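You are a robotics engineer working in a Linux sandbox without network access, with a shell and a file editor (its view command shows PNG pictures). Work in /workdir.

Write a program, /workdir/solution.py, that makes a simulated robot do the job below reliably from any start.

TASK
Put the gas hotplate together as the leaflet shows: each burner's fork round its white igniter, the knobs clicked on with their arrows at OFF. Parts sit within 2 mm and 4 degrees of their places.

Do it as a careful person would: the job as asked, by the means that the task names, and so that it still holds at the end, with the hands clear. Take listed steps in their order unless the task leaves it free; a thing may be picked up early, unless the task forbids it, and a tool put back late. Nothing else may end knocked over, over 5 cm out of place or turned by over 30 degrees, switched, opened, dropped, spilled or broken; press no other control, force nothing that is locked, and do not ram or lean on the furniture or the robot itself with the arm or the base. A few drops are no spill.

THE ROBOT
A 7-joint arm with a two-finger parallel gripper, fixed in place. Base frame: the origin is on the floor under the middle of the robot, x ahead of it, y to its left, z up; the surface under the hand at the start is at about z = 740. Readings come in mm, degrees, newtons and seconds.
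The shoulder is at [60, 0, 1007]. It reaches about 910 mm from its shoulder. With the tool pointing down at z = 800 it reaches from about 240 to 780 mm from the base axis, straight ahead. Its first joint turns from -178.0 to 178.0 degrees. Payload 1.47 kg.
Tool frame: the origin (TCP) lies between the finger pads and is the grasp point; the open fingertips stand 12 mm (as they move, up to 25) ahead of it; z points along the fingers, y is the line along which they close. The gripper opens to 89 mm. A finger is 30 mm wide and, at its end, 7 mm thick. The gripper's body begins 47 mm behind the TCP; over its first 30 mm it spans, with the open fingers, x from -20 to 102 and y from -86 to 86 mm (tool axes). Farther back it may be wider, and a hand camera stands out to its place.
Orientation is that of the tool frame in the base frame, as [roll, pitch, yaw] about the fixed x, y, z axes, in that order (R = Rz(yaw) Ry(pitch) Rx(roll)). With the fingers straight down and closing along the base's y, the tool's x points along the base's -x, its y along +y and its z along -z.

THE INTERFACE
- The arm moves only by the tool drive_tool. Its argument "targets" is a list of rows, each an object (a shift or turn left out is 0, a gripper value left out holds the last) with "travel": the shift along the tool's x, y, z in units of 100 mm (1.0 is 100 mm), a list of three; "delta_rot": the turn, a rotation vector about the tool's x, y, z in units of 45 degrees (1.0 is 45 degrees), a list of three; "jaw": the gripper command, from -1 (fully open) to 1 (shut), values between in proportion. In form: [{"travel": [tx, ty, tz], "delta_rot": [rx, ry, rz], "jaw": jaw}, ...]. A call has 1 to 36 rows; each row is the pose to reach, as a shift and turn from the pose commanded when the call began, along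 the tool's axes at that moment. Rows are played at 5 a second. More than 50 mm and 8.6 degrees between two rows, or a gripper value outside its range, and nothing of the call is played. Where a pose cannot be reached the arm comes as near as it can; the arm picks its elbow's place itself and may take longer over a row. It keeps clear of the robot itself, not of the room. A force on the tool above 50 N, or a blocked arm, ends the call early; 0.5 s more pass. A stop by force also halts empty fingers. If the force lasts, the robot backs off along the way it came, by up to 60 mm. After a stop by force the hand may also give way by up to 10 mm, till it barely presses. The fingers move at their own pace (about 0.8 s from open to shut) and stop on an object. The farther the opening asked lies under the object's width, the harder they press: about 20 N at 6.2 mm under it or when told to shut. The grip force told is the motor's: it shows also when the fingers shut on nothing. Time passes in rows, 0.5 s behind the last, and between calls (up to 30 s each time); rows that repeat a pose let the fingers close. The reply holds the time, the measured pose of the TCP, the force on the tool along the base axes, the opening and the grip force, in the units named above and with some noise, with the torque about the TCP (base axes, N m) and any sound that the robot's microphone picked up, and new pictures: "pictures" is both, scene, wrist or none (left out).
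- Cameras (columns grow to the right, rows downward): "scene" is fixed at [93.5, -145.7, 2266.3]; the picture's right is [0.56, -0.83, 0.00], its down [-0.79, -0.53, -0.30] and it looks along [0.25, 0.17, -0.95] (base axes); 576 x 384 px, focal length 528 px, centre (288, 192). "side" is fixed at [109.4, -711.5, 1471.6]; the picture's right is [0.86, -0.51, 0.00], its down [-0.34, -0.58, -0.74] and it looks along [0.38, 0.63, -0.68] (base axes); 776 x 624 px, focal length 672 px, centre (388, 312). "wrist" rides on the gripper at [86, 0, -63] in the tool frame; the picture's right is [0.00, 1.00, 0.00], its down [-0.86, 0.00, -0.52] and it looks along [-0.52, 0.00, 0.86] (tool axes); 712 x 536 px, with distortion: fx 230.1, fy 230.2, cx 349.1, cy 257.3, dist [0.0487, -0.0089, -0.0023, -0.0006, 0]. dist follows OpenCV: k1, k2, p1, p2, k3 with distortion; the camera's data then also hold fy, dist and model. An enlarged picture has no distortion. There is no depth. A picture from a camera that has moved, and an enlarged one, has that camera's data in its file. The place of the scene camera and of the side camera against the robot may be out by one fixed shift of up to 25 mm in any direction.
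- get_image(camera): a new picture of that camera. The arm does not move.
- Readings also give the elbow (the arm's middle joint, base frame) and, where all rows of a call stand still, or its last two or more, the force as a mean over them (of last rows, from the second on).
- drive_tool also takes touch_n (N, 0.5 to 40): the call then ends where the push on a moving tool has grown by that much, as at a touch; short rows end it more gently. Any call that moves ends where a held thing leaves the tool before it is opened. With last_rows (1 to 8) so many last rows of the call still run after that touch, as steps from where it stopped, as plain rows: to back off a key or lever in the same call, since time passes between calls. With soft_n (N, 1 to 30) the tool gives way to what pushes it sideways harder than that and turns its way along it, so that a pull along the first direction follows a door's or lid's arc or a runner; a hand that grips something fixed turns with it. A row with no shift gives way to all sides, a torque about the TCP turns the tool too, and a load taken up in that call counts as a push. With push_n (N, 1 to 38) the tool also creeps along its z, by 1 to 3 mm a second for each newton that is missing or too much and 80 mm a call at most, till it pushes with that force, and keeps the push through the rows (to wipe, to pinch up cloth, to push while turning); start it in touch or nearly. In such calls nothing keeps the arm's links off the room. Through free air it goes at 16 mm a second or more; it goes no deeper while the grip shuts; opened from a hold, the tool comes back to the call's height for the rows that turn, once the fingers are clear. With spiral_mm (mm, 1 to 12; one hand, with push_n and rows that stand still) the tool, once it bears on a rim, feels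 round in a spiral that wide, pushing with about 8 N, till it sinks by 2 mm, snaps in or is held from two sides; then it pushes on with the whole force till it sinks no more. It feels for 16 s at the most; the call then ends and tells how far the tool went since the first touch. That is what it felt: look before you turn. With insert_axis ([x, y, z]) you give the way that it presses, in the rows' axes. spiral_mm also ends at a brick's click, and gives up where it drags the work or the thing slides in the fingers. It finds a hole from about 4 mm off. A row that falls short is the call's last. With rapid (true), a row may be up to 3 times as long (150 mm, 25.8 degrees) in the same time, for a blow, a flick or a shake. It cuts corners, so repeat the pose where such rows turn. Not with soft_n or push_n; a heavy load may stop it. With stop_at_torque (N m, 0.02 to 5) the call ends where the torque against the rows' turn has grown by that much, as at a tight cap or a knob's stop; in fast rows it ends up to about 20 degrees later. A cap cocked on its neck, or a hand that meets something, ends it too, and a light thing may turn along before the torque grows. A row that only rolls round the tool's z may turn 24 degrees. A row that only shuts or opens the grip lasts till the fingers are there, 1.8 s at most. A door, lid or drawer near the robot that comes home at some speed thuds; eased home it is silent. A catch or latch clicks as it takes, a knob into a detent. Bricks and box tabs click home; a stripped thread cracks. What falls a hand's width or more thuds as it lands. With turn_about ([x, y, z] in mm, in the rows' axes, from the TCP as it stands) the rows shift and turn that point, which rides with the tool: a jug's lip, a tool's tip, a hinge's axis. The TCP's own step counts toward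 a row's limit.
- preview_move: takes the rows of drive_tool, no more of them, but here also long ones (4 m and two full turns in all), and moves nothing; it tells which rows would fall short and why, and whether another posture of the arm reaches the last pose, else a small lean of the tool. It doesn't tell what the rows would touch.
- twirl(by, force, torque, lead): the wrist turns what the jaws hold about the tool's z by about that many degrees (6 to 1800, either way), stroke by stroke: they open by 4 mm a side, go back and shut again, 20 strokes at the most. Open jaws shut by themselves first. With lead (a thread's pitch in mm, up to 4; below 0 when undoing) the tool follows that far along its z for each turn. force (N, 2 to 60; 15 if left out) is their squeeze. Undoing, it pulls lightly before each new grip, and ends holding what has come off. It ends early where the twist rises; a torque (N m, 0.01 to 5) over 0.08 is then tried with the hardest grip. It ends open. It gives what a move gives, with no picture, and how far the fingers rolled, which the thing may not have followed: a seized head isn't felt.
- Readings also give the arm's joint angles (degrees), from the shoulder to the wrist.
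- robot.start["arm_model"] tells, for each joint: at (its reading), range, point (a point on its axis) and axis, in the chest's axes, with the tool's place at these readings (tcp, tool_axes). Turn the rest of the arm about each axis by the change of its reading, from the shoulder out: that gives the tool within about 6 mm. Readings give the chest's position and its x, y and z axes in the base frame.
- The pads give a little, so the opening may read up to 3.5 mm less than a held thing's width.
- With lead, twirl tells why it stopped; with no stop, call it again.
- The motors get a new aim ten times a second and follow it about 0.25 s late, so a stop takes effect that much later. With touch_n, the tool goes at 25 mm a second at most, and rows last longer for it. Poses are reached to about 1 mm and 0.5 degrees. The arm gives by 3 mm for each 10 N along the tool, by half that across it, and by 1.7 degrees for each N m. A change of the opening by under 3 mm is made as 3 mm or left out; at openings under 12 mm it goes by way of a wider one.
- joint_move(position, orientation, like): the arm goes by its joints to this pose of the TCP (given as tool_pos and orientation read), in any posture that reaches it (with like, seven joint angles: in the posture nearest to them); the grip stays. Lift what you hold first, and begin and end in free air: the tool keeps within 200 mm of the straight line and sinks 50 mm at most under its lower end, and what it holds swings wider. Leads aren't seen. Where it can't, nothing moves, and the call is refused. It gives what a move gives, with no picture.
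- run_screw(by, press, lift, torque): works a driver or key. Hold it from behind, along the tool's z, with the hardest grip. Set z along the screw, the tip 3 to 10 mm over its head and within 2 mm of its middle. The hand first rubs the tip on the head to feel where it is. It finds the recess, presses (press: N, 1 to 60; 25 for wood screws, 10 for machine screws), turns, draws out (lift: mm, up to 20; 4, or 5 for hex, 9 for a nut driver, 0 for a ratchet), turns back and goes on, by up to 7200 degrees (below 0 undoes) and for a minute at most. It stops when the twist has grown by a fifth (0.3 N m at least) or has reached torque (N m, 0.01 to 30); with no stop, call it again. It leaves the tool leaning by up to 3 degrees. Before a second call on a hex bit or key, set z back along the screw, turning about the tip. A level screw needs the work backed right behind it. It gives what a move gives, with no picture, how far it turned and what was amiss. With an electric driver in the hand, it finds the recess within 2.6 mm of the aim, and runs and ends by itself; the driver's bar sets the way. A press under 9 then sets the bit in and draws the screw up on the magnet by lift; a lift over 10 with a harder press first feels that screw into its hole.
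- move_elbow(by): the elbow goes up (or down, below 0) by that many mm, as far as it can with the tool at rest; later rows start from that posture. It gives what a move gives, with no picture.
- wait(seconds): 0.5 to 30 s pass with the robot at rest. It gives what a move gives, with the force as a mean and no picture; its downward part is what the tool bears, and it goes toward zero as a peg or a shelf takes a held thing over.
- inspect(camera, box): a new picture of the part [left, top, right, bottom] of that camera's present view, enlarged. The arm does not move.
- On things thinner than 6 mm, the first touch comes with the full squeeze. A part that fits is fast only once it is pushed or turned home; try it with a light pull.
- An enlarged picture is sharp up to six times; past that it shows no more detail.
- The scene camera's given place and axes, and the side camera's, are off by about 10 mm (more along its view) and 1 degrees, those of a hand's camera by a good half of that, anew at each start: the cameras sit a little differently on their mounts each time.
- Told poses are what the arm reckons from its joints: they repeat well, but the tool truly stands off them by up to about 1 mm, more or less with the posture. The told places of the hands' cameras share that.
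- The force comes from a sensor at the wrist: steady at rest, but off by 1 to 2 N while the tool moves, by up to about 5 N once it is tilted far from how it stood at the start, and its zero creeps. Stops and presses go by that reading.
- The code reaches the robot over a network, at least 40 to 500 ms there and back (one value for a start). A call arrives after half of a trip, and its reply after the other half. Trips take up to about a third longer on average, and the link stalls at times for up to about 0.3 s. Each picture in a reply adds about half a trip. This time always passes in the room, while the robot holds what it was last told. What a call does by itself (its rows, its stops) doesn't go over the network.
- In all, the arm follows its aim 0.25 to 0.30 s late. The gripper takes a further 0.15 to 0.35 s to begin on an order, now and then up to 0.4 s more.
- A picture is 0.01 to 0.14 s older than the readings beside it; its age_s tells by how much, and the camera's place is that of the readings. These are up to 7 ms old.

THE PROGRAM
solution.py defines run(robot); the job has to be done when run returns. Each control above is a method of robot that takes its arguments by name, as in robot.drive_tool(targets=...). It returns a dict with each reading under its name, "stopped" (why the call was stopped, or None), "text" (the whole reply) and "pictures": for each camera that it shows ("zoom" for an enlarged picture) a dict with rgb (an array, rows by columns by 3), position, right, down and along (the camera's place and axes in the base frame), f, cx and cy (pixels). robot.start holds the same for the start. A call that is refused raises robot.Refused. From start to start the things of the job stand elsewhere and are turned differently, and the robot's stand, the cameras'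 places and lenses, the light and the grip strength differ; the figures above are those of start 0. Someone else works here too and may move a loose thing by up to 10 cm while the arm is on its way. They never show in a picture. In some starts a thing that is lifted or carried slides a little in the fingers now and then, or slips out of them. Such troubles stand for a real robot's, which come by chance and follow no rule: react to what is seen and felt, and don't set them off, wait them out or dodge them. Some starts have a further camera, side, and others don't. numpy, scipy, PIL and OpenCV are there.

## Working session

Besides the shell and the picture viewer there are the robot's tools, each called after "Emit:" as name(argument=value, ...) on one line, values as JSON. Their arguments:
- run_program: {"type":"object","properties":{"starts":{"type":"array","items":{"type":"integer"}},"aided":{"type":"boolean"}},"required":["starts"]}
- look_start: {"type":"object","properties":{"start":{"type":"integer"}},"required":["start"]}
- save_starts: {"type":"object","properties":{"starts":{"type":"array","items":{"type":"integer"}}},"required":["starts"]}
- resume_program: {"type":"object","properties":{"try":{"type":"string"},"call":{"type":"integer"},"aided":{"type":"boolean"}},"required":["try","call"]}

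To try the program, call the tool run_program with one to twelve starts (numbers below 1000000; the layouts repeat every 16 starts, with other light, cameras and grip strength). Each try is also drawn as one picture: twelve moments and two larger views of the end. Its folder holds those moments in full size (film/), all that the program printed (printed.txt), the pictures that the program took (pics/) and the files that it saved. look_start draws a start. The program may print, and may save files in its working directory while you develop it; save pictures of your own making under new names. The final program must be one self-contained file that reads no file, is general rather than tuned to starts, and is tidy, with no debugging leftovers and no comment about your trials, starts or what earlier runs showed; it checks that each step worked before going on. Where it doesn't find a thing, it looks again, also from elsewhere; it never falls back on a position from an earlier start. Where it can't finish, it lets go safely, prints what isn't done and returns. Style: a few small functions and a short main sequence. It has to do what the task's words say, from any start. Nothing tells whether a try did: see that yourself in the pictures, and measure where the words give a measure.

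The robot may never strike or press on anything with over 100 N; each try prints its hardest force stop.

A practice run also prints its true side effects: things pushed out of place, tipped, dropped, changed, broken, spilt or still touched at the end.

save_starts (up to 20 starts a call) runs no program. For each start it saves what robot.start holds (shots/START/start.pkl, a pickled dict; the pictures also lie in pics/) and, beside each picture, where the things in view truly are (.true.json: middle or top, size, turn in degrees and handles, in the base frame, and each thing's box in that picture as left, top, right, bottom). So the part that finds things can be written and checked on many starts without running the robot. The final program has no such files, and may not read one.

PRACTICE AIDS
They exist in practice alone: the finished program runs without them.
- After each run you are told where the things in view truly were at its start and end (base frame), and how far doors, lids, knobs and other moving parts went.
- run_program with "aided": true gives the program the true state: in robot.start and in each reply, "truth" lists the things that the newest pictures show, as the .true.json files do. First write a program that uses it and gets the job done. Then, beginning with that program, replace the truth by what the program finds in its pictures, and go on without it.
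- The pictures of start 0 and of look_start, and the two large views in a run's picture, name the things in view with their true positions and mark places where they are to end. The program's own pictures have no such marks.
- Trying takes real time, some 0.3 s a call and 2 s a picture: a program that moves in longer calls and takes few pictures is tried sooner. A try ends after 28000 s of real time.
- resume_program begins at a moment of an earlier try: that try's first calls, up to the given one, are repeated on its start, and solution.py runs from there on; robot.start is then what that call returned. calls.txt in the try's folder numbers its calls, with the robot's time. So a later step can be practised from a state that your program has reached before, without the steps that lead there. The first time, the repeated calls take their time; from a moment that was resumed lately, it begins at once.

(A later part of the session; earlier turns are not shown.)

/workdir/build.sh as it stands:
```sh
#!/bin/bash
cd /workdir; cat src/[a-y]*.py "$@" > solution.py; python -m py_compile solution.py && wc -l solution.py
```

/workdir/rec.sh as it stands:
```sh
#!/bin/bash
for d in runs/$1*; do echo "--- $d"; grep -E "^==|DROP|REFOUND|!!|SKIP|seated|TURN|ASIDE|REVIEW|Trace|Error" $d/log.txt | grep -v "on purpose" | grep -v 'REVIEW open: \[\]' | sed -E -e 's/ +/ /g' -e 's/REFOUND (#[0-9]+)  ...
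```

Emit:
resume_program(try="042_start297", call=422, aided=true)

```text
start 297: the program ran to its end; ended at 3305 s after 642 calls; force stops 0; side effects: none; picture: runs/046_start297/film.png
truly, at the start (base frame, mm): hotplate base middle [446.0, 70.0, 789.0], turned -90.0 degrees; large drip ring middle [352.0, 416.0, 747.0], turned -82.0 degrees; large burner body middle [720.0, 270.0, 756.0], turned -15.0 degrees; large flame ring middle [690.0, 126.0, 748.0], turned -82.0 degrees; black ring cap middle [709.0, -16.0, 747.0], turned -151.0 degrees; inner flame crown middle [440.0, 592.0, 750.0], turned -121.0 degrees; inner burner disc middle [341.0, 659.0, 747.0], turned -62.0 degrees; large grate middle [734.0, 474.0, 774.0], turned -98.0 degrees; small drip ring middle [342.0, -268.0, 747.0], turned -82.0 degrees; small burner body middle [746.0, -226.0, 755.0], turned 145.0 degrees; small flame ring middle [853.0, -227.0, 748.0], turned -143.0 degrees; small burner disc middle [691.0, -417.0, 747.0], turned -90.0 degrees; small grate middle [542.0, -275.0, 774.0], turned -87.0 degrees; red gas knob middle [385.0, -390.0, 754.0], turned -90.0 degrees; red gas knob middle [323.0, -495.0, 754.0], turned 162.0 degrees; red gas knob middle [420.0, -513.0, 754.0], turned 130.0 degrees
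truly, at the end (base frame, mm): hotplate base middle [446.0, 71.0, 789.0], turned -90.0 degrees; large drip ring middle [474.0, 180.0, 807.0], turned -112.0 degrees; large burner body middle [467.0, 180.0, 822.0], turned -91.0 degrees; large flame ring middle [473.0, 180.0, 834.0], turned -71.0 degrees; black ring cap middle [473.0, 181.0, 843.0], turned -121.0 degrees; inner flame crown middle [474.0, 180.0, 836.0], turned -162.0 degrees; inner burner disc middle [473.0, 180.0, 847.0], turned -112.0 degrees; large grate middle [472.0, 181.0, 834.0], turned 180.0 degrees; small drip ring middle [473.0, -55.0, 807.0], turned -52.0 degrees; small burner body middle [468.0, -54.0, 821.0], turned -91.0 degrees; small flame ring middle [473.0, -54.0, 834.0], turned -131.0 degrees; small burner disc middle [473.0, -55.0, 843.0], turned -50.0 degrees; small grate middle [474.0, -53.0, 834.0], turned -90.0 degrees; red gas knob middle [322.0, 131.0, 817.0], turned -90.0 degrees; red gas knob middle [322.0, -54.0, 817.0], turned -90.0 degrees; red gas knob middle [322.0, 231.0, 817.0], turned -90.0 degrees
Trying again: the arm did not get to its goal: stopped in row 9: the arm was blocked (forearm on something outside); the commanded pose is now the measured one
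Trying again: dropped on purpose
Trying again: dropped on purpose
Trying again: the red gas knob is not where it should be
Trying again: the red gas knob is not where it should be
Trying again: the red gas knob is not where it should be
done
```

Emit:
resume_program(try="042_start276", call=338, aided=true)

```text
start 276: the program ran to its end; ended at 1212 s after 218 calls; force stops 0; side effects: none; picture: runs/047_start276/film.png
truly, at the start (base frame, mm): hotplate base middle [440.0, 85.0, 789.0], turned -91.0 degrees; large drip ring middle [378.0, 445.0, 747.0], turned -77.0 degrees; large burner body middle [695.0, 252.0, 756.0], turned -65.0 degrees; large flame ring middle [701.0, 114.0, 748.0], turned -87.0 degrees; black ring cap middle [720.0, -60.0, 747.0], turned 88.0 degrees; inner flame crown middle [422.0, 663.0, 750.0], turned 89.0 degrees; inner burner disc middle [393.0, 590.0, 747.0], turned -91.0 degrees; large grate middle [672.0, 486.0, 774.0], turned -133.0 degrees; small drip ring middle [364.0, -250.0, 747.0], turned -108.0 degrees; small burner body middle [722.0, -280.0, 755.0], turned -34.0 degrees; small flame ring middle [804.0, -185.0, 748.0], turned -61.0 degrees; small burner disc middle [710.0, -411.0, 747.0], turned -5.0 degrees; small grate middle [558.0, -265.0, 774.0], turned -97.0 degrees; red gas knob middle [350.0, -390.0, 754.0], turned -178.0 degrees; red gas knob middle [377.0, -516.0, 754.0], turned 49.0 degrees; red gas knob middle [456.0, -444.0, 754.0], turned -26.0 degrees
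truly, at the end (base frame, mm): hotplate base middle [440.0, 85.0, 789.0], turned -91.0 degrees; large drip ring middle [468.0, 193.0, 807.0], turned -97.0 degrees; large burner body middle [462.0, 195.0, 822.0], turned -89.0 degrees; large flame ring middle [468.0, 194.0, 834.0], turned -77.0 degrees; black ring cap middle [468.0, 194.0, 843.0], turned 118.0 degrees; inner flame crown middle [468.0, 194.0, 836.0], turned 80.0 degrees; inner burner disc middle [468.0, 194.0, 847.0], turned -119.0 degrees; large grate middle [468.0, 194.0, 834.0], turned 179.0 degrees; small drip ring middle [465.0, -41.0, 807.0], turned -70.0 degrees; small burner body middle [459.0, -40.0, 821.0], turned -91.0 degrees; small flame ring middle [465.0, -40.0, 834.0], turned -92.0 degrees; small burner disc middle [466.0, -40.0, 843.0], turned -15.0 degrees; small grate middle [465.0, -41.0, 834.0], turned -91.0 degrees; red gas knob middle [315.0, -39.0, 817.0], turned -91.0 degrees; red gas knob middle [317.0, 146.0, 817.0], turned -91.0 degrees; red gas knob middle [318.0, 246.0, 817.0], turned -90.0 degrees
Trying again: dropped on purpose
Trying again: dropped on purpose
Trying again: dropped on purpose
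done
```

Emit:
resume_program(try="041_start289", call=357, aided=true)

```text
start 289: the program ran to its end; ended at 1180 s after 220 calls; force stops 0; side effects: none; picture: runs/048_start289/film.png
truly, at the start (base frame, mm): hotplate base middle [428.0, 54.0, 789.0], turned -89.0 degrees; large drip ring middle [409.0, 417.0, 747.0], turned -94.0 degrees; large burner body middle [698.0, 254.0, 756.0], turned -77.0 degrees; large flame ring middle [723.0, 119.0, 748.0], turned -89.0 degrees; black ring cap middle [734.0, -20.0, 747.0], turned -3.0 degrees; inner flame crown middle [432.0, 553.0, 750.0], turned -74.0 degrees; inner burner disc middle [317.0, 598.0, 747.0], turned 27.0 degrees; large grate middle [701.0, 552.0, 774.0], turned -155.0 degrees; small drip ring middle [337.0, -276.0, 747.0], turned -91.0 degrees; small burner body middle [712.0, -134.0, 755.0], turned -66.0 degrees; small flame ring middle [715.0, -294.0, 748.0], turned -69.0 degrees; small burner disc middle [789.0, -393.0, 747.0], turned -169.0 degrees; small grate middle [539.0, -300.0, 774.0], turned -104.0 degrees; red gas knob middle [338.0, -448.0, 754.0], turned 173.0 degrees; red gas knob middle [476.0, -533.0, 754.0], turned 39.0 degrees; red gas knob middle [399.0, -471.0, 754.0], turned 15.0 degrees
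truly, at the end (base frame, mm): hotplate base middle [428.0, 54.0, 789.0], turned -89.0 degrees; large drip ring middle [454.0, 164.0, 807.0], turned -123.0 degrees; large burner body middle [449.0, 164.0, 822.0], turned -89.0 degrees; large flame ring middle [454.0, 164.0, 834.0], turned -79.0 degrees; black ring cap middle [455.0, 164.0, 843.0], turned 28.0 degrees; inner flame crown middle [455.0, 164.0, 836.0], turned -112.0 degrees; inner burner disc middle [455.0, 164.0, 847.0], turned -22.0 degrees; large grate middle [454.0, 163.0, 834.0], turned -179.0 degrees; small drip ring middle [457.0, -70.0, 807.0], turned -62.0 degrees; small burner body middle [452.0, -71.0, 821.0], turned -90.0 degrees; small flame ring middle [457.0, -71.0, 834.0], turned -58.0 degrees; small burner disc middle [458.0, -71.0, 843.0], turned -158.0 degrees; small grate middle [457.0, -71.0, 834.0], turned -89.0 degrees; red gas knob middle [306.0, -73.0, 817.0], turned -89.0 degrees; red gas knob middle [304.0, 112.0, 817.0], turned -89.0 degrees; red gas knob middle [303.0, 212.0, 817.0], turned -89.0 degrees
Trying again: dropped on purpose
Trying again: dropped on purpose
Trying again: dropped on purpose
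done
```

```bash
cd /workdir; for r in 046 047 048; do ./rec.sh $r 3000; done; grep -E "state|cand|REFOUND|fit measure|TURN|ASIDE|!!|^==|seated|elbow|DROP|hotplate|blocked" runs/046_start297/log.txt | cut -c1-230
```

```text
--- runs/046_start297

 red gas knob!! travel @ 9: the arm was blocked (forearm on something outside) A tool 0 roll -62 part lean 0 drop 0 F#22(342,439,740) [ 0.4 0.5 -0.4] tilt 0/0 OK
 red gas knob D plate F#47(365,-191,740) [ 0.2 -0.3 -0.4] tilt 0/0 OK
 red gas knob D plate F#128(303,-201,751) [ 0.9 -3.1 4.8] tilt 38/90!! best_fit is not where it should be F#199(304,-200,752) [ 1.8 -2.4 5.3] tilt 43/90!! best_fit is not where it should be F#256(304,-200,752) [ 1.6 -2.6 5.3] tilt 43/90!! best_fit is not where it should be F#293(305,-220,757) [0.3 0.4 0.9] tilt 89/90 T 3 roll 131 A tool 63 roll 69 part lean 27 drop -0 F#310(354,-411,740) [ 0.1 0.1 -0.4] tilt 0/0 OK
--- runs/047_start276

 red gas knob D plate F#28(362,-141,821) [0.5 0.2 0.4] tilt 125/125 T 46 roll 26 A tool 63 roll -72 part lean 47 drop 0 F#45(336,606,739) [-0.2 0.3 -0.9] tilt 0/0 OK
 red gas knob D early F#72(352,-248,739) [-0.2 -0.4 -0.9] tilt 0/0 OK
 red gas knob D plate F#97(315,-39,804) [-0.1 -0.1 -0.3] tilt 0/0 OK
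--- runs/048_start289

 red gas knob D early F#22(379,-324,740) [-0.4 -0.9 -0.2] tilt 0/0 OK
 red gas knob D early F#49(387,-294,740) [-0.4 -0.7 -0.2] tilt 0/0 OK
 red gas knob D lean 72 F#74(545,-340,767) [-0. -0.7 0.6] tilt 180/180 T 40 roll -69 A tool 72 roll 110 part lean 68 drop 17 F#91(334,-399,740) [-0.6 -1.6 -0.2] tilt 0/0 OK
state 674.8 674.8
== red gas knob
  fit measure_turn  #5 q0.78 s4 d[-2.   1.7  0.  -0.   0.   9.2] ERR [-0.5  0.4 -0.4] tilt 0/0 yaw -0.8 [ 419.5 -512.6  740. ]
  fit measure  #6 q0.79 s3 d[ 0.3 -0.4  0.   0.   0.   0.6] ERR [-0.3  0.8 -0.4] tilt 0/0 yaw -0.2 [ 419.7 -512.2  740. ]
   . travel 16  None NO [415.4, 431.1, 861.8] e [  11.  -136.6   52.7] F [-0.3, 0.0, 0.1] w 12.0 G 28.3 J [-39  86  77 126 -54  22 -47] @ 9: the arm was blocked (forearm on something outside) {'the forearm leant on something, up t
!! travel the arm did not get to its goal: stopped in row 9: the arm was blocked (forearm on something outside); the commanded pose is now the measured one
  ASIDE [342.3 442.  779.7] tool 0 roll -62 part lean 0 drop 0
  elbow [134.9, 106.0, 1275.0] [134.9, 106.0, 1275.0] [ 52.  16.   5. 112.  -2.  52.  63.] None [-0.1 -0.  -0.2]
  hotplate [473.3 179.9 800.   -0.   -0.1 -90. ] [('0.59', array([-0.4,  0.3,  0. ])), ('0.60', array([-0.4,  0.3,  0. ]))]
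  cand #22 [342.4 439.5 740.1] r 0.86 ERR [ 0.4  0.5 -0.3] tilt 0/0 yaw 0.5
  REFOUND #22 [342.4 439.5 740. ] ERR [ 0.4  0.5 -0.4] tilt 0/0 yaw 0.5
  fit measure  #23 q0.82 s3 d[ 0.1 -0.2  0.  -0.   0.  -0.2] ERR [ 0.2  0.4 -0.4] tilt 0/0 yaw 0.3 [342.2 439.4 740. ]
  fit measure_load  #24 q0.92 s4 d[-0.5  0.3 -0.   0.   0.3  0.1] ERR [-0.2  0.  -0.1] tilt 1/0 yaw -0.4 [322.  229.  832.3]
  seated True [ 0.   0.2  0.5  0.2  0.2 -0.1]
== red gas knob
  fit measure_turn  #30 q0.82 s4 d[  1.   -2.    0.   -0.   -0.  -41.1] ERR [ 0.2 -0.1 -0.4] tilt 0/0 yaw 0.9 [ 385.2 -390.1  740. ]
  fit measure  #31 q0.82 s3 d[ 0.1  0.   0.  -0.  -0.  -0.6] ERR [ 0.2 -0.2 -0.4] tilt 0/0 yaw 0.2 [ 385.2 -390.2  740. ]
  DROP at [ 360.1 -182.3  825.8] plate
!! carry_to dropped on purpose
  hotplate [473.3 179.9 800.   -0.   -0.1 -90. ] [('0.59', array([-0.5,  0.3,  0.1])), ('0.59', array([-0.5,  0.3,  0.1]))]
  cand #47 [ 365.2 -191.3  740.5] r 0.73 ERR [ 0.2 -0.3  0.1] tilt 0/0 yaw -0.4
  REFOUND #47 [ 365.2 -191.3  740. ] ERR [ 0.2 -0.3 -0.4] tilt 0/0 yaw -0.4
  fit measure  #48 q0.95 s3 d[-0.  -0.5  0.1  0.  -0.   0.8] ERR [-0.2 -0.5 -0.4] tilt 0/0 yaw 0.5 [ 364.8 -191.5  740. ]
  fit measure  #49 q0.91 s4 d[ 0.3  0.3 -0.   0.   0.  -0.2] ERR [-0.3 -0.4  0.7] tilt 0/0 yaw 0.3 [ 286.7 -202.4  741.1]
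  fit measure  #50 q0.85 s3 d[ 0.3  0.5 -0.2  0.   0.  -0.1] ERR [ 0.2 -0.3  0.5] tilt 0/0 yaw 0.2 [ 287.2 -202.3  740.9]
  fit measure_load  #51 q0.94 s4 d[-0.4  0.2  0.2  0.3  0.1  0. ] ERR [-0.2 -0.1  1.1] tilt 0/0 yaw 0.2 [320.9 129.9 831.5]
  seated True [-0.1  0.2  0.5  0.   0.2 -0.1]
== red gas knob
  fit measure_turn  #57 q0.81 s4 d[ 2.1  3.7 -0.  -0.   0.  -5.9] ERR [ 0.2 -0.2 -0.5] tilt 0/0 yaw 0.1 [ 323.2 -495.2  739.9]
  fit measure  #58 q0.75 s3 d[ 0.1 -0.1 -0.   0.   0.  -0.1] ERR [ 0.1 -0.1 -0.5] tilt 0/0 yaw 0.1 [ 323.1 -495.1  739.9]
  DROP at [ 322.4 -184.4  818.4] plate
!! carry_to dropped on purpose
  hotplate [473.3 179.9 800.   -0.   -0.1 -90. ] [('0.57', array([-0.3,  0.3,  0. ])), ('0.56', array([-0.3,  0.3,  0. ]))]
  cand #74 [ 306.6 -189.9  749.1] r 0.22 ERR [2.7 9.3 3.2] tilt 36/90 yaw 21.8
  cand #80 [ 308.5 -204.   766.5] r 0.24 ERR [ 3.6 -0.2 -3.7] tilt 167/90 yaw -16.6
  cand #83 [322.8 230.3 803.9] r 0.27 ERR [ 0.7 -0.7  0.5] tilt 0/0 yaw -0.8
  cand #86 [329.7 255.5 828.3] r 0.04 ERR [ 7.3 25.7 -2.3] tilt 174/0 yaw -4.8
  cand #94 [ 304.  -203.5  751.8] r 0.29 ERR [ 1.8 -3.1  6.3] tilt 32/90 yaw 0.5
  cand #97 [322.9 130.6 818.6] r 0.22 ERR [ 2.3  2.  15. ] tilt 12/0 yaw -1.1
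  cand #100 [322.7 230.4 803.3] r 0.23 ERR [ 0.7 -0.7 -0.1] tilt 0/0 yaw 0.3
  cand #108 [ 303.7 -201.9  749.8] r 0.30 ERR [ 0.9 -3.1  3.5] tilt 38/90 yaw 0.9
  cand #111 [322.6 130.2 803.4] r 0.25 ERR [ 0.6 -0.9 -0. ] tilt 0/0 yaw 0.1
  cand #114 [322.7 230.3 803.5] r 0.24 ERR [ 0.7 -0.7  0.1] tilt 0/0 yaw -0.9
  cand #122 [ 305.2 -220.8  757. ] r 0.27 ERR [-1.  -1.  -4.3] tilt 109/90 yaw 29.7
  cand #125 [322.6 130.3 803.3] r 0.25 ERR [ 0.6 -0.8 -0.1] tilt 0/0 yaw 0.3
  cand #128 [322.4 230.5 810.5] r 0.23 ERR [1.5 0.4 7. ] tilt 6/0 yaw -10.6
  REFOUND #128 [ 303.7 -201.9  751.1] ERR [ 0.9 -3.1  4.8] tilt 38/90 yaw 0.9
!! best_fit the red gas knob is not where it should be
  hotplate [473.3 179.9 800.   -0.   -0.1 -90. ] [('0.54', array([-0.3,  0.2,  0. ])), ('0.54', array([-0.3,  0.2,  0.1]))]
  cand #145 [ 304.2 -200.8  751.6] r 0.31 ERR [ 1.8 -2.5  4.7] tilt 42/90 yaw 4.3
  cand #151 [ 308.1 -203.9  766.4] r 0.24 ERR [ 2.5  0.1 -3.9] tilt 167/90 yaw -12.3
  cand #154 [322.3 130.2 812.9] r 0.28 ERR [0.2 0.3 9.4] tilt 5/0 yaw -0.1
  cand #157 [315.5 280.8 808. ] r 0.01 ERR [ 1.4 38.9 -7. ] tilt 82/0 yaw -29.1
  cand #165 [ 303.4 -202.2  750.5] r 0.30 ERR [ 1.2 -3.3  4.1] tilt 39/90 yaw -2.0
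  cand #168 [322.5 130.4 803.1] r 0.25 ERR [ 0.5 -0.7 -0.3] tilt 0/0 yaw 0.2
  cand #171 [322.7 230.3 803.5] r 0.24 ERR [ 0.7 -0.7  0.1] tilt 0/0 yaw -0.3
  cand #179 [ 304.5 -200.4  752.5] r 0.30 ERR [ 1.6 -2.5  5.5] tilt 43/90 yaw -1.5
  cand #182 [322.7 130.5 804. ] r 0.26 ERR [ 0.7 -0.6  0.6] tilt 0/0 yaw 0.3
  cand #185 [322.8 230.3 803.7] r 0.25 ERR [ 0.7 -0.7  0.3] tilt 0/0 yaw -0.8
  cand #193 [ 309.7 -200.7  755.2] r 0.30 ERR [ 1.3 -2.8  7.7] tilt 46/90 yaw -1.9
  cand #196 [322.9 130.5 817.7] r 0.22 ERR [ 1.4  1.8 14.1] tilt 10/0 yaw -4.7
  cand #199 [ 304.7 -200.4  751.2] r 0.31 ERR [ 1.8 -2.4  4.2] tilt 43/90 yaw 4.0
  REFOUND #199 [ 304.7 -200.4  752.3] ERR [ 1.8 -2.4  5.3] tilt 43/90 yaw 4.0
!! best_fit the red gas knob is not where it should be
  hotplate [473.3 179.9 800.   -0.   -0.1 -90. ] [('0.56', array([-0.3,  0.2,  0. ])), ('0.55', array([-0.3,  0.2,  0. ]))]
  cand #216 [ 303.8 -200.9  751.9] r 0.30 ERR [ 1.5 -2.8  4.8] tilt 43/90 yaw -3.0
  cand #222 [ 307.7 -204.   766.6] r 0.23 ERR [ 1.9  1.4 -3.9] tilt 172/90 yaw -40.2
  cand #225 [322.6 130.2 803.9] r 0.26 ERR [ 0.6 -0.8  0.5] tilt 0/0 yaw 0.0
  cand #228 [329.  263.5 801.4] r 0.00 ERR [ 7.  32.2 -2. ] tilt 1/0 yaw 5.5
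  cand #236 [ 304.5 -200.6  752. ] r 0.32 ERR [ 1.6 -2.6  5. ] tilt 43/90 yaw -3.2
  cand #239 [322.6 130.3 803.2] r 0.25 ERR [ 0.6 -0.7 -0.2] tilt 0/0 yaw -0.5
  cand #242 [ 305.  -200.6  752.4] r 0.30 ERR [ 2.  -2.6  5.4] tilt 43/90 yaw 5.0
  cand #250 [ 304.4 -200.4  751.5] r 0.30 ERR [ 1.9 -2.2  4.6] tilt 42/90 yaw 1.7
  cand #253 [322.7 130.3 803.6] r 0.26 ERR [ 0.7 -0.8  0.2] tilt 0/0 yaw 0.0
  cand #256 [322.9 230.5 803.7] r 0.25 ERR [ 0.9 -0.5  0.3] tilt 0/0 yaw -0.1
  REFOUND #256 [ 304.5 -200.6  752.4] ERR [ 1.6 -2.6  5.3] tilt 43/90 yaw -3.2
!! best_fit the red gas knob is not where it should be
  hotplate [473.3 179.9 800.   -0.   -0.1 -90. ] [('0.57', array([-0.3,  0.3,  0. ])), ('0.56', array([-0.3,  0.3,  0. ]))]
  cand #273 [ 308.6 -204.3  768.2] r 0.25 ERR [ 4.5 -0.9 -1.9] tilt 164/90 yaw -20.5
  cand #279 [ 304.2 -200.8  751.5] r 0.29 ERR [ 1.6 -2.5  4.6] tilt 42/90 yaw 3.0
  cand #282 [322.6 130.2 802.9] r 0.25 ERR [ 0.5 -0.8 -0.5] tilt 0/0 yaw -0.1
  cand #285 [338.2 277.4 800.1] r 0.00 ERR [ 8.6 37.7 -9.8] tilt 59/0 yaw 28.9
  cand #293 [ 305.3 -220.2  756.8] r 0.66 ERR [ 0.3  0.4 -0. ] tilt 89/90 yaw 0.7
  REFOUND #293 [ 305.3 -220.2  757.7] ERR [0.3 0.4 0.9] tilt 89/90 yaw 0.7
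  TURN grip tool lean 3 roll 131
  fit measure  #294 q0.81 s3 d[ 0.4 -1.   0.1  0.   0.  -3.3] ERR [ 0.7  0.6 -0. ] tilt 89/90 yaw 0.6 [ 305.6 -220.   756.8]
  ASIDE [ 347.2 -414.3  761.2] tool 63 roll 69 part lean 27 drop -0
  elbow [138.2, -148.8, 1252.1] [138.2, -148.8, 1252.1] [ -54.   25.  -26.  121.   78.   78. -143.] None [ 0.4 -0.5 -0.2]
  hotplate [473.3 179.9 800.   -0.   -0.1 -90. ] [('0.54', array([-0.3,  0.2,  0. ])), ('0.55', array([-0.3,  0.2,  0. ]))]
  cand #310 [ 354.  -411.8  741. ] r 0.93 ERR [0.1 0.1 0.6] tilt 0/0 yaw -0.1
  REFOUND #310 [ 354.1 -411.9  740. ] ERR [ 0.1  0.1 -0.4] tilt 0/0 yaw -0.1
  fit measure  #311 q0.89 s3 d[ 0.   0.4  0.   0.   0.  -0.1] ERR [-0.2  0.4 -0.4] tilt 0/0 yaw -0.3 [ 353.8 -411.6  740. ]
  fit measure  #312 q0.82 s4 d[-0.4 -0.4 -0.2 -0.  -0.  -0.2] ERR [ 0.9 -0.4  0.8] tilt 0/0 yaw -0.4 [ 343.9 -373.4  741.2]
  fit measure  #313 q0.85 s3 d[ 0.4  0.7 -0.2  0.  -0.  -0.1] ERR [ 0.2 -0.7  0.6] tilt 0/0 yaw -0.5 [ 343.2 -373.8  741. ]
  fit measure_load  #314 q0.93 s4 d[-0.4  0.2  0.2  0.  -0.2 -0.1] ERR [ 0.7 -0.6  1.1] tilt 0/0 yaw 0.3 [321.7 -55.5 833.5]
  seated True [ 0.1  0.2  0.2 -0.  -0.1  0.2]
```

```bash
cd /workdir; ./build.sh; rm -rf src_v28; cp -r src src_v28; grep -n -i -E "truth|debug|pickle|open\(|_say|practice|trial" solution.py; awk 'length>120' solution.py | wc -l; python -m pyflakes solution.py 2>&1 | head
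```

```text
1600 solution.py
0
python3.13: No module named pyflakes
```

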